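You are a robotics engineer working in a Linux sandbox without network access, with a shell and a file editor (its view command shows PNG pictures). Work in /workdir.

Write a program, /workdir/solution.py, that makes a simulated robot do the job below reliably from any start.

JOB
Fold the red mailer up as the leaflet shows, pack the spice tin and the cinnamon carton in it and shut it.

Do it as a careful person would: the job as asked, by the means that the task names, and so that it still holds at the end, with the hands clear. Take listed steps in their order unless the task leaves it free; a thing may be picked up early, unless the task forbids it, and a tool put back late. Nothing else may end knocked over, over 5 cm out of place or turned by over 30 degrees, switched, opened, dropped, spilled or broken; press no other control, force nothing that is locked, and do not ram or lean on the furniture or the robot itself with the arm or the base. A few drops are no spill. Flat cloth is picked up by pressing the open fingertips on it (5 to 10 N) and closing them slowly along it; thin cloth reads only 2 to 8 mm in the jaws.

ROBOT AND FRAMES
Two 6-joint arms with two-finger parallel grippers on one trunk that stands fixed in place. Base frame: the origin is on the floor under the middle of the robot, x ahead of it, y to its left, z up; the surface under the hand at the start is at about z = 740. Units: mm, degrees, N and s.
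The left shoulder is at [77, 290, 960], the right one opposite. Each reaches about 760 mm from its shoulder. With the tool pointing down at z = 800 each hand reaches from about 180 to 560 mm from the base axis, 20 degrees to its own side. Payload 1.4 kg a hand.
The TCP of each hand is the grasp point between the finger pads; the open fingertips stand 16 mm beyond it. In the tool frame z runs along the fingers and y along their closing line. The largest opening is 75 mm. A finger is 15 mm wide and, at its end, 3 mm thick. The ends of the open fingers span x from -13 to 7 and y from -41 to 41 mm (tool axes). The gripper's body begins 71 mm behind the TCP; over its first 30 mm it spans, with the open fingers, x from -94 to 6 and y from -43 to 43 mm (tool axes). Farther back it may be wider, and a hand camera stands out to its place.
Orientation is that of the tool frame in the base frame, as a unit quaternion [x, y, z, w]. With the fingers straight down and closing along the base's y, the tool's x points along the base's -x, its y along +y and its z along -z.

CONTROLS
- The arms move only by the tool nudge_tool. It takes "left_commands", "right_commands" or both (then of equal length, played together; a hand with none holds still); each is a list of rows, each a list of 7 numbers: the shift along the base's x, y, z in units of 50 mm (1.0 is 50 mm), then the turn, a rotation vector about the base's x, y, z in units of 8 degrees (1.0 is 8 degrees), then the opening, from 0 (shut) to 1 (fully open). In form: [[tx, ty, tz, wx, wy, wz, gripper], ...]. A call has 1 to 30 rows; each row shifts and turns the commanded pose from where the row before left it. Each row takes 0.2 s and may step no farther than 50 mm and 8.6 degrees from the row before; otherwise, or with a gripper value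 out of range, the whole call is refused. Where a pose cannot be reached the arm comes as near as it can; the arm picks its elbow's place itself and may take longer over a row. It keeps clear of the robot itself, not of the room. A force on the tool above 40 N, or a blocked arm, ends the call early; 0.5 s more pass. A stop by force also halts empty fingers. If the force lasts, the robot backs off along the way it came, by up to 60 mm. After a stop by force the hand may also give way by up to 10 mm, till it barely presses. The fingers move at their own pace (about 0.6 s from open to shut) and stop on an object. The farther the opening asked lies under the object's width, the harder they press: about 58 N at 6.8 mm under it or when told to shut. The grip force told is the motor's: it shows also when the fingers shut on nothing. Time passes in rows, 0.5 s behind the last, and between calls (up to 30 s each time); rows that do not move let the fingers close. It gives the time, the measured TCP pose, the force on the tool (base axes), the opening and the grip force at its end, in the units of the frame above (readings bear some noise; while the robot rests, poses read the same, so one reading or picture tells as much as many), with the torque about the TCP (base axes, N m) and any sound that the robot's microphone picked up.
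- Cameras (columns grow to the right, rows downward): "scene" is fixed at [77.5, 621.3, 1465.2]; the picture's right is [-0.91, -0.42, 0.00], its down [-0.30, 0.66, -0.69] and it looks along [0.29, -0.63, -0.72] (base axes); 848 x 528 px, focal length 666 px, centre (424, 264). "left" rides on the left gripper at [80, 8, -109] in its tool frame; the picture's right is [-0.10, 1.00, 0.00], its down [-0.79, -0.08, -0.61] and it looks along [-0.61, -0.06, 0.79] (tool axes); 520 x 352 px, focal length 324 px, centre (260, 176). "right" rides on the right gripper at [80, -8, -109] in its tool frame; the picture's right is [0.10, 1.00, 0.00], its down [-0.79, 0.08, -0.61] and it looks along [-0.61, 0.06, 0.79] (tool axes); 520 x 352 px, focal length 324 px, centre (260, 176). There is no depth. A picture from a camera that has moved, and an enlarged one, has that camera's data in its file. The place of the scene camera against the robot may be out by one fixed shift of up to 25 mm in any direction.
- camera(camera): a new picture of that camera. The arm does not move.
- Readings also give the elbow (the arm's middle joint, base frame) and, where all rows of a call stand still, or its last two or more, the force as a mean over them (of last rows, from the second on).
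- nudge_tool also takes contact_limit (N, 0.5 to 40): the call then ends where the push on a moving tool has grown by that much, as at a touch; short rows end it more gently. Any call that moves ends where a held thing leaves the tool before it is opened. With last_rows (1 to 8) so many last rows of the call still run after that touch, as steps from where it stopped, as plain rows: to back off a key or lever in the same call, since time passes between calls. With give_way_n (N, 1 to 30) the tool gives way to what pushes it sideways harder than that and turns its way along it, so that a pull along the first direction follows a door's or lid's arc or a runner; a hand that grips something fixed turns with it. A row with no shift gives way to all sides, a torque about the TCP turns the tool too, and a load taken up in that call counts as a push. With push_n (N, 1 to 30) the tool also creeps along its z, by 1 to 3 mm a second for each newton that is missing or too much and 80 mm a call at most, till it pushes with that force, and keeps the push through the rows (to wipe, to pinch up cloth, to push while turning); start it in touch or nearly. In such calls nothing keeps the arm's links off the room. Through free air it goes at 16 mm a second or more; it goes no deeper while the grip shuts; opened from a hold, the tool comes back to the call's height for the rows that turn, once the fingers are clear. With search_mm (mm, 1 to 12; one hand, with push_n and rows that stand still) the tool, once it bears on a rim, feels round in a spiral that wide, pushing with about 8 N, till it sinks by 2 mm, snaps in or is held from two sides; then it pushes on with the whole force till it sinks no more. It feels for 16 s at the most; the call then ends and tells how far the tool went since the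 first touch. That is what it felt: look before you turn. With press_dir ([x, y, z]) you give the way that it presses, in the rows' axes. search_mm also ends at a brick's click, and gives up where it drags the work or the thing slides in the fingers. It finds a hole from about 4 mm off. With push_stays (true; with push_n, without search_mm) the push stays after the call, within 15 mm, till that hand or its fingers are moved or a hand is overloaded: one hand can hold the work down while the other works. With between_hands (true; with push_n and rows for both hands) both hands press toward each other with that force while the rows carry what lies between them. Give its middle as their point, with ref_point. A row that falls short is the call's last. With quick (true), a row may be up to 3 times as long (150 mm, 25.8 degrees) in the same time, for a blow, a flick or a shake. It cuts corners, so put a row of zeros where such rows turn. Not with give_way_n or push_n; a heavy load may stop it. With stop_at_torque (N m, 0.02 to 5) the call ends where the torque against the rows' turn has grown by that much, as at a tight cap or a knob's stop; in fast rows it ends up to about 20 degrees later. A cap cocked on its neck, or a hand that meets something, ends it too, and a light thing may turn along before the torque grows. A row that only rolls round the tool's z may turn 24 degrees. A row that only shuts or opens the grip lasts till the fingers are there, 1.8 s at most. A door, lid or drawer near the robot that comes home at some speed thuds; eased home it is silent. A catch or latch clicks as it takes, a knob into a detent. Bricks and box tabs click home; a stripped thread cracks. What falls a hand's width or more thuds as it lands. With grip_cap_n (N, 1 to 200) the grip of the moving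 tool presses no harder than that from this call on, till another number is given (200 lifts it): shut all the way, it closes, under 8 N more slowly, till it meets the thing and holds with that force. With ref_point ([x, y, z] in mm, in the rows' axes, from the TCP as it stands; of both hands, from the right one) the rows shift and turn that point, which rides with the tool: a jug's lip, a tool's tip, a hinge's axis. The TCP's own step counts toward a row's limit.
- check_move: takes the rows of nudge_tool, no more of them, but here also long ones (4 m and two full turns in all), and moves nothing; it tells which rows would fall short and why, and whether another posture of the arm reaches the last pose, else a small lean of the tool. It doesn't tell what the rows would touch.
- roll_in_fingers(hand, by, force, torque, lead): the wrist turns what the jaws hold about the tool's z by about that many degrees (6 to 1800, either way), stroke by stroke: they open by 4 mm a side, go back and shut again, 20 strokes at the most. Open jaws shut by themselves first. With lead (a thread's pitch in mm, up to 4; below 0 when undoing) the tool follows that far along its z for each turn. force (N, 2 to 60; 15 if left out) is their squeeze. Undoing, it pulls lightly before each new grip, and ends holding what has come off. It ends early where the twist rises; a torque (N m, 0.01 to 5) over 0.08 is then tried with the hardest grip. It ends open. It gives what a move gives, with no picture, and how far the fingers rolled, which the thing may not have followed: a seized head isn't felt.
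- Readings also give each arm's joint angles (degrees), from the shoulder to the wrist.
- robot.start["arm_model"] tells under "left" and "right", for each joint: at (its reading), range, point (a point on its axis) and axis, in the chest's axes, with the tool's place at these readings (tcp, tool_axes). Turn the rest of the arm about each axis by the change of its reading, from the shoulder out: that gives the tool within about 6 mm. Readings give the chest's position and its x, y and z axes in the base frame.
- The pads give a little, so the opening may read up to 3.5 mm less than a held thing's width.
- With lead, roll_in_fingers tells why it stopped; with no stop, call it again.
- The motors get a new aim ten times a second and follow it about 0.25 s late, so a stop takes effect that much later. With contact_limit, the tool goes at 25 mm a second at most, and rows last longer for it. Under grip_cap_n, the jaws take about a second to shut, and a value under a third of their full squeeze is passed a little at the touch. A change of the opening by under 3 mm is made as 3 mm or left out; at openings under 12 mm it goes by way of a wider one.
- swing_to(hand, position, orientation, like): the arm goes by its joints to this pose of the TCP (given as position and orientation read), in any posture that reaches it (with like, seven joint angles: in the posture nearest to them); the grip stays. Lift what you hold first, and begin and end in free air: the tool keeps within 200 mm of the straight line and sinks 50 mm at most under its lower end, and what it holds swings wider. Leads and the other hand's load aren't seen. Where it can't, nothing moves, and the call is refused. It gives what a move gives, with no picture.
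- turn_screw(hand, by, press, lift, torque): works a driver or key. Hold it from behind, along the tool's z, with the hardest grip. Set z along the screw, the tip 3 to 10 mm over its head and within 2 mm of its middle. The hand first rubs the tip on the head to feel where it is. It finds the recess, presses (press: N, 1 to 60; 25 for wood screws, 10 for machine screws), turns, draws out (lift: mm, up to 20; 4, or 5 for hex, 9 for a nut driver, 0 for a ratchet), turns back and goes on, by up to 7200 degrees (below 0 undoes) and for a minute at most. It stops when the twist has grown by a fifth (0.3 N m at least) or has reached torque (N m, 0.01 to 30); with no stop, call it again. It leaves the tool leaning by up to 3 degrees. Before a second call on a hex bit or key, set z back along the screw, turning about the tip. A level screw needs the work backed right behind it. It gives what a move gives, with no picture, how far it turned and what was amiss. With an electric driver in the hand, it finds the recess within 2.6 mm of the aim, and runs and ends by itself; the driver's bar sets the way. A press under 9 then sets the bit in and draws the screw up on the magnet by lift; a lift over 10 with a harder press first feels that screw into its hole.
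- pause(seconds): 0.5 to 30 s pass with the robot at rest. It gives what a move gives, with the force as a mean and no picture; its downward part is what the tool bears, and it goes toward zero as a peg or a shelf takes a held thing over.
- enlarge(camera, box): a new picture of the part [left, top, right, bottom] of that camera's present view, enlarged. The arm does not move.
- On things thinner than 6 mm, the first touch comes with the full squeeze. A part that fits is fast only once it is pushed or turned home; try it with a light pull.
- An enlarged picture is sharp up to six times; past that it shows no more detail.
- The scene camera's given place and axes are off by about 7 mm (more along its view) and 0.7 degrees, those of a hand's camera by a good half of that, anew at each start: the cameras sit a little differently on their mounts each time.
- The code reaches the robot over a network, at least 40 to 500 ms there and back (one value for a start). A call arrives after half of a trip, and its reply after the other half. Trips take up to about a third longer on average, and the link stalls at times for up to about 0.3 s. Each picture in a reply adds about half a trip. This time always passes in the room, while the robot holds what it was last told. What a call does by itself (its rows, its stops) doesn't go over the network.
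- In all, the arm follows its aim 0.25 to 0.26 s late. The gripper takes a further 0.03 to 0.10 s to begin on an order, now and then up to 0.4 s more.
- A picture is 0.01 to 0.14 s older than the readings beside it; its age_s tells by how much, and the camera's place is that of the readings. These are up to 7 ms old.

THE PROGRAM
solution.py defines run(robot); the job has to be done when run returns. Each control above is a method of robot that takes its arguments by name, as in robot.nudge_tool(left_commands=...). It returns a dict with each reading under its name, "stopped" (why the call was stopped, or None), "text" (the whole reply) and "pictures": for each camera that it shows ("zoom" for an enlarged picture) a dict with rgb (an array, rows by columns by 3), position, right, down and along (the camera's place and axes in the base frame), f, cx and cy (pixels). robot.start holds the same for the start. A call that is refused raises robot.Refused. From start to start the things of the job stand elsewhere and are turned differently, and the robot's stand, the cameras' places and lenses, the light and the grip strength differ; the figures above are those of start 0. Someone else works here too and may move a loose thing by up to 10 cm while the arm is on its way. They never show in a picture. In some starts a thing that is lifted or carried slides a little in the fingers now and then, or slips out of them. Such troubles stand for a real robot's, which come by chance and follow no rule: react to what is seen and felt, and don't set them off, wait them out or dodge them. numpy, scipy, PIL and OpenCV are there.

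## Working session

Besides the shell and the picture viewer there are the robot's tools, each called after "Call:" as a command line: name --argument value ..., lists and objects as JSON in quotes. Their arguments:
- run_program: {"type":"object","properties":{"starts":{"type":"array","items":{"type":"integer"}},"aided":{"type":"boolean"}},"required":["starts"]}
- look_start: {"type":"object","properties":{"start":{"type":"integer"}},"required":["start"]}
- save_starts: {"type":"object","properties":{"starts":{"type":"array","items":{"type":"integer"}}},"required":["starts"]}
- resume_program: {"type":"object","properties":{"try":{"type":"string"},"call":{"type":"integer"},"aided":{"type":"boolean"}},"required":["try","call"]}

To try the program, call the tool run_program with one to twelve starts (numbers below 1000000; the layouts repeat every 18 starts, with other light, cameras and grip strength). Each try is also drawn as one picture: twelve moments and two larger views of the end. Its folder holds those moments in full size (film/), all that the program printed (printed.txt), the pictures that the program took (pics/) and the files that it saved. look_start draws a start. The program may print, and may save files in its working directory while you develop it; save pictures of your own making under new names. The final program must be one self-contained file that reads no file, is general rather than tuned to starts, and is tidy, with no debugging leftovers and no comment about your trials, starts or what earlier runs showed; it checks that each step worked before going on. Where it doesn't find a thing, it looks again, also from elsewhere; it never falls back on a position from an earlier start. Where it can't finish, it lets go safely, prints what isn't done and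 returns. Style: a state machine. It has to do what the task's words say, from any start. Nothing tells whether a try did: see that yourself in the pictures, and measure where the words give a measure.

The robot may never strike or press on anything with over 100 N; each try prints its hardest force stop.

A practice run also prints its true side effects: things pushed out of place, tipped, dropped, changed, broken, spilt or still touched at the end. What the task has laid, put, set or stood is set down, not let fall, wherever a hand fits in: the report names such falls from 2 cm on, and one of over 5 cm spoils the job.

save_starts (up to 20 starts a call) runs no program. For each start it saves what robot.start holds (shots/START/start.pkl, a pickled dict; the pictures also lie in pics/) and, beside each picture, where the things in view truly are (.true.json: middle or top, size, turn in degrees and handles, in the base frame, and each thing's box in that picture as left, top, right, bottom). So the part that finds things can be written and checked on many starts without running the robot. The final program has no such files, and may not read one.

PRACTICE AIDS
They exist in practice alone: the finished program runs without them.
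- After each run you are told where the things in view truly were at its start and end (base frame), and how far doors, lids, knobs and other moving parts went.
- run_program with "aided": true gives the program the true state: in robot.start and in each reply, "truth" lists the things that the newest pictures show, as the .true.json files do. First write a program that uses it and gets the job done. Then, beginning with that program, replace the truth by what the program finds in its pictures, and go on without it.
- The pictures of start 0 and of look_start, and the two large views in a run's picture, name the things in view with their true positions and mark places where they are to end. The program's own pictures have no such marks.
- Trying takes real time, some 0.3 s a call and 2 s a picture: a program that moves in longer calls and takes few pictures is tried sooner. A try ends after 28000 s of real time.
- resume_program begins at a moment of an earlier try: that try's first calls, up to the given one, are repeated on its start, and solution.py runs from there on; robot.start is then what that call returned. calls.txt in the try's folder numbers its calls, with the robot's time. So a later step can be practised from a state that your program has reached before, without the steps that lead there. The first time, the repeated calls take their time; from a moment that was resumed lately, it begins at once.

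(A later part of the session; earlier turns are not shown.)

```bash
cd /workdir; cat src/d_hands.py
```

```text
# ---------------------------------------------------------------- hand poses
# Poses in the mailer's frame are written for the left hand; `sided` mirrors them for the right.

BENCH = vec(385, 0, 0)
FLIP = np.diag([1.0, -1, 1, 1])
SETTING_TIME = 4


def sided(hand, T):
    return T if hand == "left" else FLIP @ T @ FLIP


def flat_hand(lean, swing=0.0, forward=0.0):
    """Fingers closing along v and camera to the front; tipped to the front, leant out, then swung round to the front."""
    return rot(Z, swing) @ rot(X, -lean) @ rot(Y, -forward) @ DOWN


def edge_hand(lean, forward=0.0):
    """Fingers closing along u and camera to the side; leant out to the side, then to the front."""
    return rot(Y, -forward) @ rot(X, -lean) @ frame(-Z, Y)


def overhand(lean):
    """Like edge_hand, but with the camera on the inner side, where the fingers have their straight edge."""
    return edge_hand(lean) @ rot(Z, 180)


def tip_at(point, rotation, tip=TIP):
    return pose(np.asarray(point, float) - rotation @ tip, rotation)


LID_VIEW = tip_at((10, 150, 230), edge_hand(22))


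def finger(rotation, direction, opening=OPEN):
    """The tip, in the tool's frame, of the finger that lies farther in this direction."""
    return TIP + np.sign(rotation[:, 1] @ direction) * opening / 2 * Y


def standing(u, v, rotation):
    """The pose with the fingertips' lower corner on the card."""
    return tip_at((u, v, CARD), rotation, vec(0.5 - 5.5 * np.sign(rotation[2, 0]), 0, TIP[2]))


def front_hold(angle, radius=26):
    """The pose that pinches the front wall, standing at this angle, with the fingertips this far from its crease."""
    return about(vec(-HALF_DEPTH, 0, CARD / 2), Y, angle - 90) @ tip_at((-HALF_DEPTH, 58, radius), edge_hand(30))


def astride(v, z, lean, opening=SHUT):
    """The pose for work on a side wall, given by where the inner fingertip is."""
    rotation = flat_hand(lean, 0, 22)
    return tip_at((-22, v, z), rotation, finger(rotation, -Y, opening))


def upright_by(angle):
    """The direction that is tipped by this angle from straight up toward the front."""
    return vec(-sin(angle), 0, cos(angle))


def on_lid(angle, radius, v, out=CARD / 2):
    """A point on the outside of the lid, lowered by this angle, this far from its hinge."""
    return vec(HALF_DEPTH, v, HEIGHT + CARD / 2) + radius * upright_by(angle) + out * upright_by(angle - 90)


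def raised(T, height):
    return pose(height * Z) @ T


def backed(T, distance):
    """The pose drawn back along the fingers."""
    return T @ pose(-distance * Z)


def down(newtons):
    return -newtons * Z


def laid(place, height=0.0):
    return pose((*place[:2], TABLE + height), rot(Z, place[2]))


def grasp(lean):
    """The pose, in a pack's frame, that holds it across its middle, leaning toward the camera's side."""
    return tip_at((0, 0, 11), flat_hand(0, 0, lean))


def clear_of_lid(u):
    """How far a hand that reaches into the mailer at u has to lean to the front for its wrist to clear the upright lid."""
    return np.degrees(np.arcsin(np.clip((u + 28) / 190, 0, 0.5)))


def bearing(hand, place):
    """The direction, in degrees, in which this arm reaches out to a place."""
    return np.degrees(np.arctan2(place[1] - SIGN[hand] * 300, place[0] - 60))


def nearer_hand(place):
    return "left" if place[1] > 0 else "right"


def easiest(options, ease, enough=10):
    """The first option that is easy enough, or else the one that comes nearest to that."""
    return max(options, key=lambda option: min(ease(option), enough))


def wing_reach(place):
    """With the flat blank at this place: the hand nearer to a wing, how far it tips back to prise it, and the room left."""
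    def ease(tip_back):
        return min(room(hand, laid(place) @ sided(hand, tip_at((190, 110, 12), flat_hand(-rock, 0, tip_back)))) for rock in (0, 22))

    hand = min(HANDS, key=lambda side: np.linalg.norm(apply(laid(place), (190, SIGN[side] * 143, 0))[:2] - (77, SIGN[side] * 290)))
    return hand, easiest((5, 12, 20), ease, 6), max(map(ease, (5, 12, 20)))


def handiness(place):
    """Above 0 where the flat blank has a wing within reach and leaves both hands room in front of the trunk."""
    return min(wing_reach(place)[2] - 5, (place[0] - 215 * abs(sin(place[2])) - 230) / 2)


# ---------------------------------------------------------------- moves and looks that the steps share

class Hands:
    def __init__(self, robot):
        self.rig = Rig(robot)
        self.holder = self.load = None
        self.last_seen, self.set_in = {}, set()

    @property
    def belief(self):
        return self.rig.belief

    def angle(self, crease):
        return self.belief.angles[crease]

    def at(self, hand, T):
        return self.belief.box @ sided(hand, T)

    def towards(self, hand, direction):
        return self.belief.box[:3, :3] @ (vec(1, SIGN[hand], 1) * direction)

    def room(self, hand, *poses):
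        return min(room(hand, self.at(hand, T)) for T in poses)

    def unturned(self, hand):
        """The turn that takes most of the mailer's heading out of a hand's pose."""
        return rot(Z, -0.6 * SIGN[hand] * self.belief.place[2])

    def is_at(self, place, shift, turn):
        miss = self.belief.place - place
        return np.hypot(*miss[:2]) < shift and abs(miss[2]) < turn

    def has_card(self, hand):
        return 0.8 < self.rig.width(hand) < 8

    def go(self, hand, *poses, **options):
        return self.rig.path(hand).to(*[self.at(hand, T) for T in poses], **options)

    def swing(self, hand, goal, **options):
        """The path to a pose in the base frame that rolls the wrist the way its joint can go."""
        path = self.rig.path(hand)
        start = path.last[0]
        _, _, axes, angles = arm_posture(hand, start)
        roll = arm_posture(hand, goal)[3][5] - angles[5]
        if abs(roll) > 110:
            path.to(pose((start + goal)[:3, 3] / 2, rot(axes[5], roll / 2) @ start[:3, :3]), **options)
        return path.to(goal, **options)

    def press(self, hand, T, newtons, grip=SHUT):
        """The path that comes down gently on the card at T and presses on it."""
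        return (self.go(hand, raised(T, 70), grip=grip).to(self.at(hand, raised(T, 12)))
                .to(self.at(hand, raised(T, -2)), step=5).to(self.at(hand, T), push=down(newtons)))

    def braced(self, path):
        """Plays one hand's path while the other, which holds the mailer, counters its sideways push."""
        T, opening, force = self.rig.row[OTHER[path.hand]]
        rows = [(T, opening, force * Z - push * (1, 1, 0)) for _, _, push in path.rows]
        self.rig.run(path, Path(OTHER[path.hand], rows[-1], rows))

    def rise(self, hand, height):
        path = self.rig.path(hand)
        return path.to(path.last[0]).to(raised(path.last[0], height))

    def let_go(self, hand):
        """Opens a hand a little and draws it back along its fingers, then up."""
        rig = self.rig
        rig.relax(hand, rig.row[hand][1])
        start = rig.row[hand][0]
        rig.try_run(rig.path(hand).stay(0.4).stay(0.6, grip=min(rig.width(hand) + 14, OPEN)), grip_cap_n=200)
        if start[2, 3] < TABLE + 190:
            ways = [[backed(start, back), raised(backed(start, back), up)] for back in (70, 35, 0) for up in (90, 50, 20)]
            rig.try_run(rig.path(hand).to(*easiest(ways, lambda way: min(room(hand, T) for T in way), 2), step=20))

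    # ------------------------------------------------------------ the mailer

    def lookout(self, hand):
        return tip_at((0, 215, 160), self.unturned(hand) @ edge_hand(4))

    def measure(self, views, shift, expected):
        """Fits the mailer's place and the creases named, each given as (expected, least, most). Tells if it fits."""
        belief, before = self.belief, (self.belief.state.copy(), self.belief.cov.copy())
        creases = {name.replace("_", " "): angles for name, angles in expected.items()}
        for name, (angle, _, _) in creases.items():
            belief.expect_angle(name, angle, 5)
        belief.expect_place(belief.place, min(shift, 40), min(shift / 3, 10))
        if shift > 40:
            belief.expect_place(belief.search_place(views, belief.place, shift, 54), 40, 10)
        for _ in range(2 if creases else 1):
            if 8 < shift <= 40:
                belief.expect_place(belief.search_place(views, belief.place, 42, 18), 6, 2)
            for name, (_, least, most) in creases.items():
                belief.scan_angle(views, name, np.arange(least, most + 1, 4.0))
        views = sorted(views, key=lambda view: -(view.card > 0).sum())
        counts = [shift > 40 and belief.fit(view, belief.search_place([view], belief.place, 42, 6)) or belief.fit(view) for view in views]
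        if max(counts) > 25:
            return True
        belief.state, belief.cov = before
        for view in views:
            belief.aim_view(view)
        return False

    def inspect(self, hands=HANDS, shift=6, **expected):
        views = [self.rig.look(hand) for hand in hands]
        require(self.measure(views, shift, expected) or self.measure(views, 30, expected), "the mailer is not where it should be")

    def look_over(self, **options):
        self.rig.run(*[self.swing(hand, self.at(hand, self.lookout(hand)), grip=SHUT) for hand in HANDS])
        self.inspect(**options)

    def look_at_lid(self, **expected):
        self.rig.run(*[self.go(hand, LID_VIEW, grip=OPEN) for hand in HANDS])
        self.inspect(shift=12, **expected)

    def overview(self, x=340, y=140, yaw=0):
        """Takes both hands high over the table and gives their pictures."""
        rig = self.rig
        rig.run(*[self.swing(hand, pose((x, SIGN[hand] * y, 1000), flat_hand(0, SIGN[hand] * yaw)), grip=OPEN) for hand in HANDS])
        return [rig.look(hand) for hand in HANDS]

    def find_mailer(self, **expected):
        for viewpoint in ((340, 140), (290, 150, -20), (330, 260, -60)):
            if self.measure(self.overview(*viewpoint) + [self.rig.look("scene")], 224, expected):
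                return
        raise Snag("the mailer is nowhere to be seen")

    def hold_front(self, hand, angle=86):
        """Pinches the front wall upright and presses the mailer down on the bench; the other hand then lets go of it."""
        rig, belief, before = self.rig, self.belief, self.holder
        if before == hand:
            return
        first = min(self.angle("front"), angle)
        rig.run(self.go(hand, pose(80 * upright_by(90 - first)) @ front_hold(first), grip=40)
                .to(self.at(hand, front_hold(first)), step=25).stay(1.0, grip=SHUT))
        require(self.has_card(hand), "the front wall is not in the jaws")
        if before is None and not (first > 80 and self.is_at(BENCH, 12, 3)):
            rig.run(self.go(hand, front_hold(angle), push=down(4)))
            belief.expect_place(BENCH, 8, 3)
            belief.expect_angle("front", angle, 0.5)
            rig.run(self.go(hand, front_hold(angle), push=down(3), step=10, turn=3))
        rig.run(self.go(hand, front_hold(angle), push=down(18)))
        self.release_front()
        self.holder = hand

    def release_front(self):
        if self.holder:
            path, self.holder = self.rig.path(self.holder), None
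            self.rig.run(path.to(path.last[0]).stay(0.6, grip=40).to(raised(path.last[0], 80)))

    def prise(self, hand, flap, edge, outward, camera_side, tip_back, most):
        """One open finger pins the card, the other pinches a flat flap's edge and rocks it up; it stays a little raised."""
        rig, gap = self.rig, 6
        upright = rot(np.cross(Z, camera_side), tip_back) @ frame(-Z, camera_side)
        pin, bite = edge + (gap - OPEN) * outward + CARD * Z, OPEN - gap

        def rocked(angle, opening=OPEN):
            return tip_at(pin, rot(np.cross(outward, Z), angle) @ upright, finger(upright, -outward, opening) + 4 * X)

        def pinching(angle, opening):
            return trim @ self.at(hand, rocked(angle, opening))

        def settle(first):
            """Rocks the hand from this angle until the pinning finger takes the load from the one on the table."""
            rig.run(rig.path(hand).to(raised(pinching(first, OPEN), 10), step=8).to(raised(pinching(first, OPEN), 3), step=5))
            for angle in np.arange(first, 2.5):
                rig.run(rig.path(hand).to(pinching(angle, OPEN), step=5, push=down(12)).stay(0.2))
                if np.cross(self.towards(hand, outward), Z) @ rig.reading[hand + "_ft_torque"] < -0.1:
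                    break
            return settle(first - 4) if angle == first > -12 else angle

        most = next((a for a in range(most, 16, -4) if self.room(hand, rocked(a)) > 5), 16)
        rig.run(self.go(hand, raised(rocked(0), 100), raised(rocked(0), 60), grip=OPEN))
        self.inspect([hand], 8)
        level = -2
        for attempt in range(5):
            if self.angle(flap) > (7 if attempt else 14):
                return
            rig.run(self.go(hand, raised(rocked(level - 3), 14), step=25))
            trim = pose(rig.lag(hand) * (1, 1, 0))
            level = settle(level - 3.5)
            for start, angle in ((level - 0.5, 20), (level, most)):
                rig.try_run(rig.path(hand).to(pinching(start, OPEN), push=down(18)).to(pinching(start, bite), push=down(18), grip=bite - 3)
                            .stay(0.6).stay(1.0, grip=bite - 22), grip_cap_n=11)
                rig.try_run(rig.path(hand).to(pinching(start + 4, bite), push=down(18), turn=2)
                            .to(pinching(angle, bite - angle / 8), push=down(18)).stay(0.2))
                rig.try_run(rig.path(hand).stay(0.4, grip=OPEN).to(pinching(angle / 2, OPEN), push=down(6)))
            rig.run(self.rise(hand, 15).to(self.at(hand, raised(rocked(0), 60))), grip_cap_n=200)
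            self.inspect([hand], 4, **{flap: (9, 0, 60)})
        require(self.angle(flap) > 7, f"the {flap} does not come off the table")

    def take_wing(self, hand, beside):
        """Pinches a wing of the upright lid, while the other hand plays the path beside."""
        hold = self.wing_hold(self.angle("back"), min(self.angle(hand + " wing"), 20))
        self.rig.run(self.go(hand, pose((-50, 30, 0)) @ backed(hold, 60), backed(hold, 60), grip=OPEN), beside)
        self.rig.run(self.go(hand, hold, step=25).stay(1.0, grip=SHUT))
        require(self.has_card(hand), "the lid's wing is not in the jaws")
        return hold

    def wing_hold(self, back, wing):
        poses = panel_poses({"back": back, "lid": self.angle("lid"), "left wing": wing})
        return poses["left wing"] @ tip_at((188, 108, CARD / 2), rot(Y, 90) @ edge_hand(50))

    def leave_wing(self, hand, hold):
        outside = backed(hold, 60)
        self.rig.run(self.rig.path(hand).stay(0.4, grip=OPEN).to(self.at(hand, outside), self.at(hand, pose((-60, 30, 0)) @ outside)))

    # ------------------------------------------------------------ the packs

    def stand_by(self, hand):
        return self.swing(hand, pose((350, SIGN[hand] * 270, 930), flat_hand(0, -SIGN[hand] * 45)), grip=OPEN)

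    def in_mailer(self, place):
        """A pack's place in the mailer's frame."""
        u, v, _ = apply(inv(self.belief.box), (*place[:2], TABLE))
        return vec(u, v, (place[2] - self.belief.place[2]) % 180)

    def is_inside(self, place):
        return self.angle("front") > 80 and (abs(self.in_mailer(place)[:2]) < (HALF_DEPTH, HALF_WIDTH)).all()

    def grip_for(self, hand, place):
        """How best to take a pack: the place with its heading turned to suit the wrist, the lean, and the room left."""
        def ease(option):
            hold = laid(option[0]) @ grasp(option[1])
            return min(room(hand, hold), room(hand, raised(hold, 45)), 12 + option[1])

        options = [(vec(*place[:2], place[2] + turn), lean) for lean in (14, 22, 8, 30, 0, -10) for turn in (0, 180)]
        best = easiest(options, ease)
        return (*best, ease(best))

    def close_look(self, hand, ware, place, aside):
        """Brings a hand's camera over a place, or this far aside from it to shift any glare, and gives what it sees of the pack."""
        if self.is_inside(place):
            self.rig.run(self.go(hand, self.lookout(hand), tip_at((-10, 52, 145), edge_hand(1, 7)), grip=OPEN))
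            view = self.rig.look(hand)
            self.rig.run(self.go(hand, self.lookout(hand)))
            self.measure([view], 6, {})
            return ware.sight(view, inside=True)
        turned, lean, _ = self.grip_for(hand, place)
        headings = (turned[2], bearing(hand, place), bearing(hand, place) - SIGN[hand] * 60)
        viewpoints = [laid((*place[:2], heading)) @ grasp(tilt) @ pose((back, aside, -105))
                      for back in (50, 100, 150) for heading in headings for tilt in (min(lean, 14), 20, -10)]
        viewpoint = easiest(viewpoints, lambda T: room(hand, T), 6)
        self.rig.run(self.swing(hand, viewpoint, grip=OPEN))
        return ware.sight(self.rig.look(hand))

    def clues(self, ware):
        """Places where the pack may be: where it was last, then what ever more pictures show."""
        if ware.name in self.last_seen:
            yield self.belief.place if ware.name in self.set_in else self.last_seen[ware.name]
        for viewpoint in ((330, 330), (340, 200, 50), (290, 150, -20), (300, 400, -50)):
            views = self.overview(*viewpoint) + [self.rig.look("scene")]
            for place, misfit in sorted((ware.sight(view) for view in views), key=lambda sighting: sighting[1]):
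                if place is not None:
                    yield place

    def find(self, ware):
        """The pack's place as a hand's camera sees it from close by, and that hand."""
        for place in self.clues(ware):
            for aside, tolerance in ((0, 2.5), (40, 3), (-40, 4.5)):
                if not (170 < place[0] < 760 and abs(place[1]) < 680):
                    break
                aim, hand = place, nearer_hand(place)
                place, misfit = self.close_look(hand, ware, aim, aside)
                if place is None:
                    break
                if misfit < (6 if self.is_inside(place) else tolerance) and np.linalg.norm((place - aim)[:2]) < 45:
                    self.last_seen[ware.name] = place
                    return place, hand
        raise Snag(f"the {ware.name} is nowhere to be seen")

    def rake(self, hand, place):
        """Presses shut fingertips on a pack that is out of reach and draws it nearer. Gives where it should then be."""
        way = -vec(cos(bearing(hand, place)), sin(bearing(hand, place)), 0)
        distance = easiest(range(30, 121, 15), lambda far: self.grip_for(hand, place + far * way)[2], 14)
        touches = [laid((*place[:2], bearing(hand, place))) @ tip_at((0, 0, Ware.THICK), flat_hand(-SIGN[hand] * lean, -SIGN[hand] * 90))
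                   for lean in (20, 35, 50, 60)]
        touch = easiest(touches, lambda T: min(room(hand, T), room(hand, raised(T, 40))))
        drawn = pose(distance * way) @ touch
        self.rig.run(self.swing(hand, raised(touch, 40), grip=SHUT).to(raised(touch, 8), step=15).to(touch, step=4, push=down(5))
                     .to(drawn, step=8, push=down(5) + 2 * way).stay(0.2).to(raised(drawn, 50), step=15))
        return place + distance * way

    def fetch(self, ware):
        """Finds a pack and, where it lies too far out, draws it within reach. Gives its place and the hand to take it."""
        for _ in range(4):
            place, hand = self.find(ware)
            if place[0] < 450 or self.is_inside(place) or self.grip_for(hand, place)[2] > 4:
                return place, hand
            self.last_seen[ware.name] = self.rake(hand, place)
        raise Snag(f"the {ware.name} is out of reach")

    def has_ware(self, hand, ware):
        return abs(self.rig.width(hand) - ware.width) < 7

    def take(self, hand, ware, hold, opening=OPEN):
        """Shuts the jaws on a pack at this pose of the base frame and lifts it a little."""
        rig = self.rig
        self.set_in.discard(ware.name)
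        rig.run(self.swing(hand, backed(hold, 45), grip=opening).to(hold, step=10))
        require(rig.lag(hand)[2] > -5, f"a finger came down on the {ware.name}")
        rig.run(rig.path(hand).stay(1.4, grip=SHUT), grip_cap_n=20)
        self.load = (hand, ware, hold)
        self.carry(rig.path(hand).to(raised(hold, 22), step=10))

    def carry(self, path):
        hand, ware, _ = self.load
        try:
            self.rig.run(path, carrying=True)
        finally:
            tool = self.rig.tool(hand)
            self.last_seen[ware.name] = vec(*tool[:2, 3], np.degrees(np.arctan2(-tool[0, 1], tool[1, 1])))
        require(self.has_ware(hand, ware), f"the {ware.name} is not in the jaws")

    def set_down(self, T, spread):
        """Lowers the pack until it bears, opens the jaws by this much and draws them out along the fingers."""
        rig, (hand, ware, _) = self.rig, self.load
        self.carry(rig.path(hand).to(T, step=5, push=down(3)).stay(0.4))
        require(rig.lag(hand)[2] > -16, f"the {ware.name} came down on something")
        self.load = None
        rig.run(rig.path(hand).stay(0.8, grip=rig.width(hand) + spread).to(backed(T, 25), step=8).to(backed(T, 70), step=15), grip_cap_n=200)

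    def put_back(self):
        """Returns a pack that is still in the jaws to where it was taken from."""
        if self.load and self.has_ware(*self.load[:2]):
            hand, _, hold = self.load
            self.rig.relax(hand, SHUT)
            over = [raised(T, TABLE + 115 - T[2, 3]) for T in (self.rig.tool(hand), hold)]
            self.carry(self.rig.path(hand).to(*over, raised(hold, 12), step=20))
            self.set_down(hold, 12)
        self.load = None
```

```bash
cd /workdir; for s in 72 77 79; do echo "=== $s"; grep -- '---' runs/087_start$s/trace.txt | cut -c1-170; done; cat dev/tr.sh; cat dev/harness.py 2>/dev/null | head -130; ls dev
```

```text
=== 72
--- survey @0
--- clear_way @7
--- lay_blank @21
--- prise_wing @21
--- raise_back @40
--- centre @49
--- centre @56
--- bend_back @56
--- centre @64
--- bend_back @64
--- bend_back @64
--- clear_way @72
--- lay_blank @78
--- lay_blank @86
--- prise_wing @86
--- prise_wing @89
--- prise_wing @97
--- prise_wing @100
--- prise_wing @108
--- prise_wing @111
--- prise_wing @119
--- prise_wing @122
--- end
=== 77
--- survey @0
--- clear_way @7
--- lay_blank @31
--- prise_wing @31
--- raise_back @49
--- centre @58
--- centre @65
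--- centre @72
--- bend_back @72
--- crease_back @80
--- crease_back @80
--- crease_back @88
--- crease_back @88
--- crease_back @94
--- crease_back @94
--- crease_back @100
--- end
=== 79
--- survey @0
--- clear_way @7
--- lay_blank @41
--- prise_wing @41
--- raise_back @60
--- centre @69
--- centre @76
--- centre @83
--- bend_back @83
--- centre @91
--- bend_back @91
--- bend_back @91
--- bend_back @99
--- bend_back @99
--- bend_back @105
--- bend_back @105
--- end
#!/bin/bash
# tr.sh RUN [from-call] [to-call] [width]
cd /workdir; [ "$1" = last ] && r=$(ls -d runs/* | tail -1) || r=$(ls -d runs/$1 runs/$1* 2>/dev/null | head -1)
python3 - $r ${2:-0} ${3:-9999} ${4:-170} <<'P'
import sys,re
r,a,b,w=sys.argv[1],*map(int,sys.argv[2:]);n=0
for l in open(r+'/trace.txt'):
    m=re.match(r' *(\d+) +[\d.]+ (.*)',l)
    if m: n=int(m[1]);l=f'{n} {m[2]}'
    if not a<=n<=b or re.search(r' camera \w+ *(<.*)?$',l) or l.startswith('  File'): continue
    l=re.sub(r' +',' ',re.sub(r'\[ +','[',l.strip()));l=re.sub(r' [lr](fe|be|o|t|i)=(90|89|91)','',l).replace(' 741 ',' ').replace(' t0]',']');l=re.sub(r'<stops so far[^>]*> ?','',l)
    print(l[:w])
P
import pickle,base64,zlib,traceback
np.set_printoptions(precision=1,suppress=True,linewidth=200)
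class Dev:
    """wraps the robot: counts calls, keeps truth, writes trace"""
    def __init__(s,robot):
        s.robot=robot;s.start=robot.start;s.Refused=robot.Refused;s.n=0;s.truth={};s.t=open('trace.txt','w');s.snaps={};s.job=None;s.note(robot.start);s.pics=[]
    def note(s,r):
        for t in r.get('truth',[]): s.truth[t['name'].replace('red mailer ','')]=t
    def angles(s):
        if 'red mailer' not in s.truth: return ''
        ab=lambda n:''.join(w[0] for w in n.split()).upper() if ' ' in n else n
        m=s.truth['red mailer']
        return f"[{m['centre'][0]:.0f} {m['centre'][1]:.0f} {m['centre'][2]:.0f} {m['yaw']+90:.0f} t{m['tilt']}] "+s.changed()
    def changed(s):
        ab=lambda n:''.join(w[0] for w in n.split()).upper() if ' ' in n else n
        out=[];old=s.__dict__.setdefault('shown',{})
        for n,t in sorted(s.truth.items()):
            if 'now' in t and abs(t['now']-old.get(n,0))>1.4: out.append(f"{ab(n)}={t['now']:.0f}");old[n]=t['now']
            if n in('spice tin','cinnamon carton'):
                c=np.r_[t['centre'],t['yaw'],t['tilt']]
                if abs(c-old.get(n,0)).max()>1.5:
                    m=s.truth['red mailer'];q=(c[:3]-(*m['centre'][:2],740))@rot(Z,m['yaw']+90);old[n]=c
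                    out.append(f"{n.split()[1]}{c.astype(int)}"+(f"in{q.round().astype(int)}" if abs(q[:2]).max()<120 else ''))
        return ' '.join(out)
    def log(s,t):
        p=s.__dict__.pop('pending',None)
        if p:
            g=s.job.rig;Bi=inv(g.belief.box)
            for h in HANDS: p=p.replace('{LAG'+h+'}','lag%s'%np.round(g.lag(h)@Bi[:3,:3].T).astype(int))
            s.t.write(p+'\n')
        if t and '{LAG' in t: s.pending=t
        elif t: s.t.write(t+'\n')
        s.t.flush()
    def __getattr__(s,name):
        def f(**kw):
            s.log('');r=getattr(s.robot,name)(**kw);s.n+=1;s.note(r);g=s.job.rig;old=g.reading;g.reading={**old,**r};t=f"{s.n:3d} {r.get('time_s',0):5.1f} {caller() if name=='nudge_tool' else name} "
            Bi=inv(g.belief.box)
            for h in HANDS:
                if h+'_commands' in kw: t+=f"{h[0]}:{np.round(apply(Bi@g.tool(h),TIP)).astype(int)} {'{LAG'+h+'}'} F{np.round(r[h+'_wrist_force']@Bi[:3,:3].T).astype(int)} w{r[h+'_gripper_width']:.0f} "+(f"T{np.round(100*np.array(r[h+'_ft_torque'])@Bi[:3,:3].T).astype(int)} " if caller()=='settle' else '')
            if 'camera' in kw: t+=kw['camera']+' '
            for k,v in r.items():
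                if (v is not None) and not(k.startswith(('left_','right_','chest','left joints','right joints')) or k in('time_s','text','pictures','truth','arm_model','taken')): t+=f"<{k[:22]}:{str(v)[:75] if 'reach' not in k else str(v)[:30]+'..'+str(v)[str(v).find('short by'):][:150]}> "
            for w in('click','thud','crack','sound','hear'):
                if w in r.get('text','') and w not in t: i=r['text'].index(w);t+=f"<TEXT {r['text'][max(0,i-30):i+40]!r}> "
            s.log(t+(s.angles() if 'camera' not in kw else ''));g.reading=old
            return r
        return f
    def snap(s,state):
        j=s.job;g=j.rig
        d=dict(job={k:v for k,v in j.__dict__.items() if k not in('rig','step','load')},belief=g.belief.__dict__,aim=g.aim,row=g.row,sense=g.sense,clicks=g.clicks,reading={k:v for k,v in g.reading.items() if k not in('pictures','truth','text')},truth=s.truth,n=s.n,state=state)
        s.snaps[s.n]=pickle.dumps(d);pickle.dump(s.snaps,open('snaps.pkl','wb'));s.log(f'--- {state} @{s.n}')
import sys
def caller():
    f=sys._getframe(2)
    while f.f_code.co_name in('call','send','run','braced','try_run','carry'): f=f.f_back
    return f.f_code.co_name
_fit=Belief.fit
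def fit_dbg(self,view,guess=None):
    DEV.log('')
    r=_fit(self,view,guess);im=np.ascontiguousarray(view.rgb[...,::-1].astype(np.uint8))
    for sl in folded_slabs(self.box,self.angles): cv2.polylines(im,[np.round((np.clip(view.pixel(sl[1]),-2000,2000)-.5)*8).astype(np.int32)],1,(0,255,255),1,cv2.LINE_AA,3)
    cv2.imwrite(f'fit_{DEV.n:03d}_{view.camera}.jpg',im)
    DEV.log(f"    fit {view.camera[0]}{r} {self.place} "+' '.join(f"{''.join(w[0] for w in n.split())}={a:.0f}" for n,a in self.angles.items() if abs(a)>1.5))
    return r
Belief.fit=fit_dbg
def shot(cam='scene',P=(0,0,40),half=170):
    g=DEV.job.rig
    if cam!='scene': return DEV.camera(camera=cam)
    v=View.__new__(View);v.__dict__.update(DEV.job.scene_view);P=apply(g.belief.box,P);u=v.pixel(P);w=half*v.f/((P-v.pose[:3,3])@v.pose[:3,2])
    DEV.enlarge(camera='scene',box=[int(x) for x in(max(0,u[0]-w*1.6),max(0,u[1]-w),min(848,u[0]+w*1.6),min(528,u[1]+w))])
_true_up=Rig.true_up
def true_up_dbg(self,hand):
    DEV.log('');a=self.aim[hand];_true_up(self,hand)
    if a is not self.aim[hand]: DEV.log(f"    trued {hand} {(self.aim[hand]-a)[:3,3]} {turn_between(a,self.aim[hand])}")
Rig.true_up=true_up_dbg
class Halt(Exception): pass
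_sight=Ware.sight
def sight_dbg(self,view,inside=False):
    r=_sight(self,view,inside);DEV.log('');t=DEV.truth.get(self.name)
    DEV.log(f"    sight {self.name[:5]} {view.camera} {r[0]} mis {r[1]:.1f}"+(f" err {r[0][:2]-t['centre'][:2]}" if t and r[0] is not None else ''))
    return r
Ware.sight=sight_dbg
_print=print
def print(*a): DEV.log('!!! '+' '.join(map(str,a)));_print(f'@{DEV.n}',*[str(x)[:150] for x in a])
def run(robot):
    global DEV
    DEV=Dev(robot)
    if RESUME:
        d=pickle.loads(zlib.decompress(base64.b64decode(RESUME)));job=Job.__new__(Job)
        job.__dict__.update(snagged=False,holder=None,load=None,last_seen={},set_in=set(),visits=dict.fromkeys(STEPS,0),near_edge=d['job'].get('table_edge',200),far_edge=600,creased=True);d['job'].pop('bench',None);job.__dict__.update(d['job']);job.visits={**dict.fromkeys(STEPS,0),**job.visits}
        g=job.rig=Rig.__new__(Rig);g.robot=DEV;g.reading=d['reading'];g.aim,g.row,g.sense=d['aim'],d['row'],d['sense'];g.clicks=d.get('clicks',0);g.belief=Belief.__new__(Belief);g.belief.__dict__.update(d['belief'])
        DEV.truth=d['truth'];DEV.n=d['n'];job.state=BEGIN or d['state'];job.visits[job.state]=max(job.visits[job.state]-1,0)
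    else:
        job=Job(DEV);v=job.rig.view('scene');v.rgb=v.smooth=v.card=None;job.scene_view=v.__dict__
    DEV.job=job
    step=job.step
    def traced():
        DEV.snap(job.state)
        if job.state in STOP or job.visits[job.state]>MAXV+2*job.state.startswith(('pack','prise','centre')): raise Halt
        return step()
    job.step=traced
    try: job.work()
    except Halt: pass
    except Exception: DEV.log(traceback.format_exc());_print(traceback.format_exc().strip().splitlines()[-1][:160], "in", [f.name for f in traceback.extract_tb(sys.exc_info()[2])][3:])
    DEV.log('--- end');again={k:v for k,v in job.visits.items() if v>1+(k in('pack_tin','pack_carton','centre','pack_tight','lay_blank','press_lid'))+(k=='pack_tin')}
    if again: _print('again',again)
MAXV=6
a1.py
a10.py
a11.py
a2.py
a3.py
a4.py
a5.py
a6.py
a7.py
a8.py
a9.py
build.py
bw.py
cl.py
e1.py
e2.py
e3.py
e4.py
e5.py
e6.py
geo0.py
hand.py
harness.py
ld.py
lib0.py
mk.py
mk2.sh
mock.py
model.py
mont.py
pnp.pkl
pnp.py
pr.py
r1.py
rect.py
sv.py
t1.py
tk.sh
tr.sh
w.py
ws.py
x1.py
x10.py
x11.py
x12.py
x13.py
x14.py
x2.py
x3.py
x4.py
x5.py
x6.py
x7.py
x8.py
x9.py
```

View /workdir/runs/087_start72/film.png

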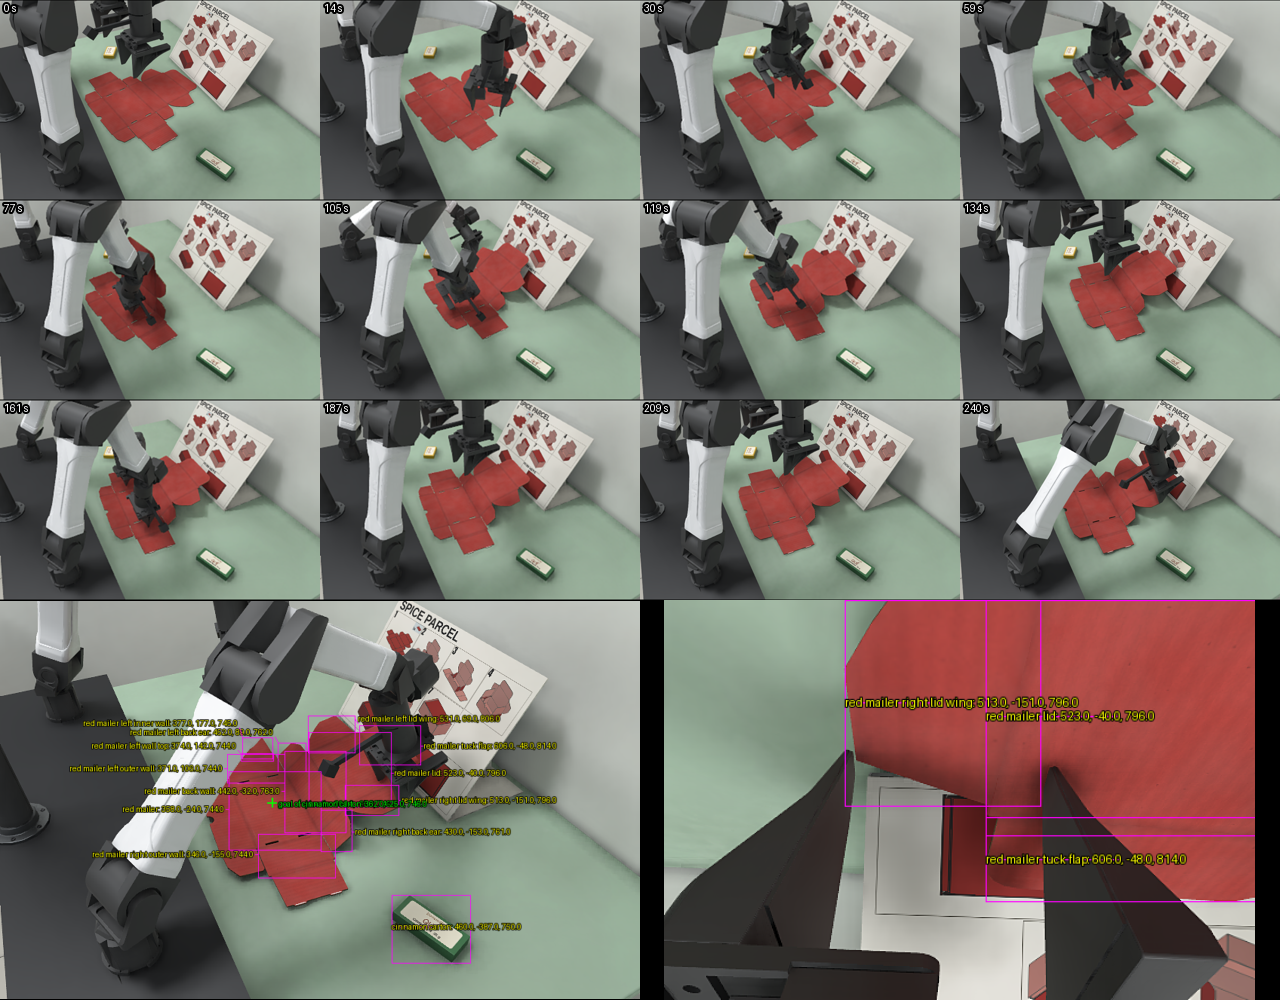

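```bash
cd /workdir; dev/tr.sh 087_start72 40 90 210; echo; dev/tr.sh 087_start79 60 100 210
```

```text
fit l46 [332.9 -13.7 9.4] lw=13
--- raise_back @40
41 raise_back l:[191 135 46] lag[1 -1 0] F[-1 1 1] w75 r:[-25 -53 6] lag[1 1 -1] F[-1 -1 17] w0 [329 -10 10]
42 raise_back l:[192 84 34] lag[0 -4 2] F[-4 2 2] w75 [330 -10 10] LLW=23
43 raise_back l:[173 73 82] lag[-5 -10 15] F[6 0 -4] w75 [330 -11 9] BW=15 LLW=37 lid=8
44 raise_back l:[48 74 152] lag[-14 -11 6] F[4 3 -1] w75 [331 -11 9] BW=82 LLW=29
45 raise_back l:[158 148 102] lag[2 0 6] F[4 -1 -3] w75 [331 -11 9] BW=36 LLW=18 lid=1
46 raise_back l:[91 189 149] lag[-1 1 1] F[3 -1 -1] w75 r:[-24 -51 65] lag[-1 -1 0] F[2 -1 -2] w0 [331 -11 9]
47 look_over l:[0 215 161] lag[0 0 -1] F[3 -2 1] w0 r:[0 -214 160] lag[0 -1 0] F[0 0 -1] w0 [331 -11 9]
fit r126 [329.9 -13. 8.8] b=36 lw=18
fit l150 [331.2 -15.7 8.7] b=36 lw=18
--- centre @49
50 hover l:[-10 133 148] lag[0 -3 2] F[-2 4 -1] w0 r:[-11 -131 151] lag[1 1 -1] F[5 0 1] w0 [331 -11 9]
51 drag l:[-2 127 5] lag[2 0 -1] F[1 -1 12] w0 r:[-1 -129 4] lag[1 2 0] F[1 2 12] w0 [331 -11 9]
52 drag l:[94 134 5] lag[10 -3 0] F[-5 0 8] w0 r:[63 -122 4] lag[2 4 0] F[-5 0 6] w0 [401 7 4] BW=33
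53 drag l:[102 130 93] lag[1 2 2] F[0 -1 -2] w0 r:[65 -122 94] lag[0 3 1] F[2 1 -1] w0 [401 7 742 4]
54 look_over l:[0 216 160] lag[0 -1 0] F[-3 1 -2] w0 r:[0 -216 159] lag[0 1 1] F[3 2 -1] w0 [401 7 742 4]
fit r135 [402.2 2. 3.4] b=33 lw=18
fit l142 [402.6 1.9 3.4] b=33 lw=18
--- centre @56
--- bend_back @56
57 swing_lid l:[163 174 29] lag[2 1 -1] F[-8 -1 3] w0 r:[-34 -60 7] lag[4 3 -2] F[-2 -5 29] w74 [405 12 742 4]
58 swing_lid l:[52 75 97] lag[-35 -17 8] F[12 6 -2] w0 r:[-27 -53 14] lag[-3 -4 -9] F[-5 -5 27] w75 [413 6 762 -4 t17] BW=101 FW=16 LLW=45 lid=-53 RBE=-4 RFE=2 ROW=3
59 pause [413 6 762 -3 t17]
60 leave_lid l:[141 186 84] lag[-2 -1 0] F[-9 -2 2] w0 r:[-31 -56 8] lag[1 0 -3] F[-1 -4 25] w74 [418 5 743 -5 t2] BW=48 FW=2 LLW=26 RBE=-1 ROW=1
61 leave_lid l:[63 210 129] lag[-3 0 1] F[3 0 0] w0 r:[-32 -56 66] lag[1 0 -1] F[1 0 -2] w75 [417 5 -5] BW=47
62 look_over l:[0 216 159] lag[0 -1 1] F[3 0 -1] w0 r:[0 -216 161] lag[0 1 -1] F[-2 -1 0] w0 [417 5 -5]
fit r104 [417. 0.4 -4.8] b=31 l=3 lbe=10 lw=29 rbe=8
fit l105 [418.6 -0.3 -5.1] b=31 l=2 lbe=10 lw=29 rbe=9
--- centre @64
--- bend_back @64
!!! Could not bend the back wall upright: the left hand cannot reach [599. 172. 774.]
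--- bend_back @64
65 let_go l:[-49 215 158] lag[1 -1 1] F[-2 0 0] w14 [417 5 -5]
66 let_go l:[-48 219 248] lag[0 0 0] F[-5 0 -3] w14 [417 5 -5] lid=-26
67 let_go r:[16 -214 160] lag[0 1 0] F[-4 -1 -1] w14 [417 5 -5]
68 let_go r:[17 -220 251] lag[-1 2 -1] F[-4 -1 -1] w14 [417 5 -5]
69 overview l:[-94 132 242] lag[1 0 2] F[0 1 -1] w75 r:[-68 -148 242] lag[0 2 2] F[3 2 2] w75 [417 5 -5]
fit r120 [418.6 -0.5 -5. ] b=25 lbe=11 lw=36 rbe=9
fit l122 [418.5 0.6 -5. ] b=26 lbe=11 lw=31 rbe=9
fit s177 [419.8 1. -5. ] b=27 l=-2 lbe=11 lw=32 rbe=9
--- clear_way @72
73 close_look r:[41 -323 98] lag[3 1 3] F[2 1 0] w75 [417 5 -5]
sight cinna right [457.3 -397.5 108.7] mis 1.2 err [-2.7 -10.5]
75 clear_way r:[-48 -280 172] lag[1 2 2] F[6 2 1] w75 [417 5 -5]
76 close_look l:[-84 297 100] lag[-2 0 1] F[1 -1 1] w75 [417 5 -5]
sight spice left [395. 368. 58.5] mis 1.7 err [1. -2.]
78 clear_way l:[-94 263 171] lag[-1 0 2] F[1 0 0] w75 [417 5 -5]
--- lay_blank @78
79 hover l:[-12 131 149] lag[2 -1 1] F[-5 2 -1] w75 r:[-10 -133 149] lag[0 3 1] F[-4 -2 -1] w75 [417 5 -5]
80 drag l:[-2 127 4] lag[2 0 0] F[0 0 12] w0 r:[-1 -128 3] lag[1 1 1] F[-2 -1 12] w0 [417 5 -5]
81 drag l:[-64 87 5] lag[-11 -2 -1] F[5 1 6] w0 r:[-62 -166 3] lag[-13 -4 -1] F[4 1 8] w0 [362 -25 -5] BW=44
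82 drag l:[-74 89 92] lag[-1 -4 2] F[-1 1 -3] w0 r:[-76 -172 92] lag[1 2 1] F[0 0 -2] w0 [360 -25 742 -5]
83 overview l:[-31 167 242] lag[1 0 2] F[-6 2 -4] w75 r:[-8 -113 242] lag[2 1 2] F[-5 -1 -2] w75 [360 -25 742 -5]
fit r104 [364.8 -31.4 -5.4] b=27 l=-2 lbe=11 lw=31 rbe=9
fit l113 [363.1 -28. -5.2] b=28 l=-4 lbe=10 lw=30 rbe=9
fit s187 [362.7 -28.3 -5.2] b=29 l=-4 lbe=9 lw=29 rbe=9
--- lay_blank @86
--- prise_wing @86
87 hover l:[-11 132 150] lag[1 -2 0] F[0 -1 1] w75 r:[-11 -130 149] lag[1 0 1] F[4 2 1] w75 [360 -25 742 -5]
88 prise r:[194 -112 65] lag[0 0 0] F[1 0 2] w75 [360 -25 750 -5 t8]
fit r0 [362.7 -28.3 -5.2] b=29 l=-4 lbe=9 lw=29 rbe=9
fit r0 [324.7 -18.3 -23.2] b=29 l=-4 lbe=9 lw=29 rbe=9
!!! Could not prise the blank off the table: the mailer is not where it should be
--- prise_wing @89
90 let_go l:[-12 133 148] lag[1 -1 2] F[1 -1 1] w75 [360 -25 746 -5 t4]

fit r50 [312.3 7.3 -19.2] rw=12
--- raise_back @60
61 raise_back l:[-26 53 4] lag[2 -2 1] F[-1 0 16] w0 r:[191 -134 44] lag[1 0 1] F[0 0 2] w75 [309 7 -20]
62 raise_back r:[191 -84 33] lag[1 4 3] F[-2 -2 0] w75 [309 8 -20] RLW=24
63 raise_back r:[172 -72 82] lag[-4 9 14] F[3 -1 -3] w75 [310 8 -19] BW=16 lid=8 RLW=37
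64 raise_back r:[46 -72 152] lag[-13 9 6] F[5 -2 0] w75 [310 8 -19] BW=84 lid=6 RLW=29
65 raise_back r:[159 -149 107] lag[1 1 1] F[2 1 -2] w75 [310 8 -19] BW=37 lid=1 RLW=17
66 raise_back l:[-24 51 63] lag[0 0 1] F[0 1 -3] w0 r:[90 -190 150] lag[0 0 0] F[3 0 -1] w75 [310 8 -19]
67 look_over l:[-1 213 160] lag[1 2 0] F[-4 0 -1] w0 r:[-1 -215 160] lag[1 0 0] F[1 1 1] w0 [310 8 -19]
fit l140 [307.8 10. -18.7] b=36 l=3 rw=23
fit r131 [309. 12.6 -18.7] b=36 l=2 rw=19
--- centre @69
70 hover l:[-10 129 150] lag[0 1 0] F[3 0 1] w0 r:[-11 -132 150] lag[1 2 0] F[-1 -4 -2] w0 [310 8 -19]
71 drag l:[-2 128 2] lag[3 0 1] F[-1 0 11] w0 r:[-3 -127 5] lag[2 0 -2] F[0 0 14] w0 [310 8 -19]
72 drag l:[64 142 2] lag[0 -1 0] F[-6 -1 7] w0 r:[129 -107 5] lag[15 6 1] F[-6 -2 8] w0 [397 -7 -8] BW=34
73 drag l:[63 142 90] lag[0 -1 2] F[0 1 -1] w0 r:[144 -98 94] lag[0 -3 2] F[-1 0 -3] w0 [399 -7 742 -8]
74 look_over l:[-1 216 156] lag[1 -1 4] F[-1 -1 -1] w0 r:[0 -215 159] lag[0 0 1] F[1 2 0] w0 [399 -7 742 -8]
fit l146 [397.6 -1.1 -7.2] b=32 l=2 rw=18
fit r128 [397.6 -2. -7.3] b=33 rw=18
--- centre @76
77 hover l:[-11 134 149] lag[1 -4 1] F[-5 2 -1] w0 r:[-11 -128 152] lag[1 -2 -2] F[4 3 0] w0 [399 -7 742 -8]
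78 drag l:[0 131 1] lag[1 -3 3] F[-4 1 10] w0 r:[-3 -126 4] lag[3 -1 0] F[1 0 12] w0 [399 -7 -8]
79 drag l:[-12 129 2] lag[-16 0 -1] F[5 0 8] w0 r:[16 -125 4] lag[16 4 0] F[-7 -1 10] w0 [402 -7 -3]
80 drag l:[-28 131 91] lag[0 -2 0] F[0 1 -3] w0 r:[29 -120 90] lag[2 -2 4] F[-3 -1 -2] w0 [402 -6 742 -3]
81 look_over l:[-1 215 156] lag[1 0 4] F[2 -3 -1] w0 r:[0 -215 158] lag[0 0 2] F[-2 0 -2] w0 [402 -6 742 -3]
fit l145 [400.3 -1.3 -2.4] b=33 rw=17
fit r131 [400.6 -1.7 -2.4] b=33 rw=17
--- centre @83
--- bend_back @83
84 swing_lid l:[-34 60 4] lag[4 -3 1] F[-1 3 28] w74 r:[166 -173 27] lag[-1 -2 1] F[-8 2 2] w0 [406 -11 742 -3]
85 swing_lid l:[-29 55 12] lag[-2 2 -7] F[-4 6 30] w74 r:[53 -68 108] lag[-36 10 -3] F[12 -6 0] w0 [412 -5 768 3 t15] BW=102 FW=12 LBE=-12 LFE=8 LOW=10 lid=-34 RLW=26
86 pause [412 -5 768 3 t15] lid=-36
87 leave_lid l:[-31 56 6] lag[0 1 -1] F[-1 4 26] w74 r:[141 -183 84] lag[-1 -2 0] F[-7 1 2] w0 [419 -3 742 6] BW=49 FW=0 LBE=-2 LFE=2 LOW=1 RLW=22
88 leave_lid l:[-31 56 64] lag[1 1 1] F[3 0 -3] w75 r:[62 -209 130] lag[-2 -1 0] F[3 0 0] w0 [418 -3 6]
89 look_over l:[1 217 161] lag[-1 -2 -1] F[-4 1 -1] w0 r:[0 -214 160] lag[0 -1 0] F[3 1 0] w0 [418 -3 6] lid=-14
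fit l115 [416.4 1.9 6.6] b=37 l=2 rbe=8 rw=32
fit r91 [416.6 2.3 6.7] b=38 rbe=7 rw=31
--- centre @91
--- bend_back @91
!!! Could not bend the back wall upright: the right hand cannot reach [598. -166. 787.]
--- bend_back @91
92 let_go l:[19 213 161] lag[-1 -1 0] F[-3 0 -1] w14 [418 -3 6]
93 let_go l:[20 217 251] lag[-1 -1 -1] F[-5 1 -3] w14 [418 -3 6]
94 let_go r:[-50 -213 159] lag[1 0 1] F[4 1 0] w14 [418 -3 6]
95 let_go r:[-50 -217 249] lag[0 -1 1] F[-5 0 -3] w14 [418 -3 6]
96 overview l:[-62 147 242] lag[0 -1 2] F[5 -3 0] w75 r:[-94 -133 244] lag[0 1 0] F[4 1 2] w75 [418 -3 6]
fit l146 [420. 0. 6.5] b=42 l=-6 rbe=6 rw=27
fit r133 [419. 0.6 6.6] b=44 l=-9 rbe=5 rw=23
fit s176 [419.6 0.4 6.5] b=44 l=-9 rbe=5 rw=23
--- bend_back @99
!!! Could not bend the back wall upright: the right hand cannot reach [596. -169. 798.]
--- bend_back @99
100 let_go l:[-65 150 240] lag[0 0 2] F[3 -2 1] w75 [418 -3 6]
```

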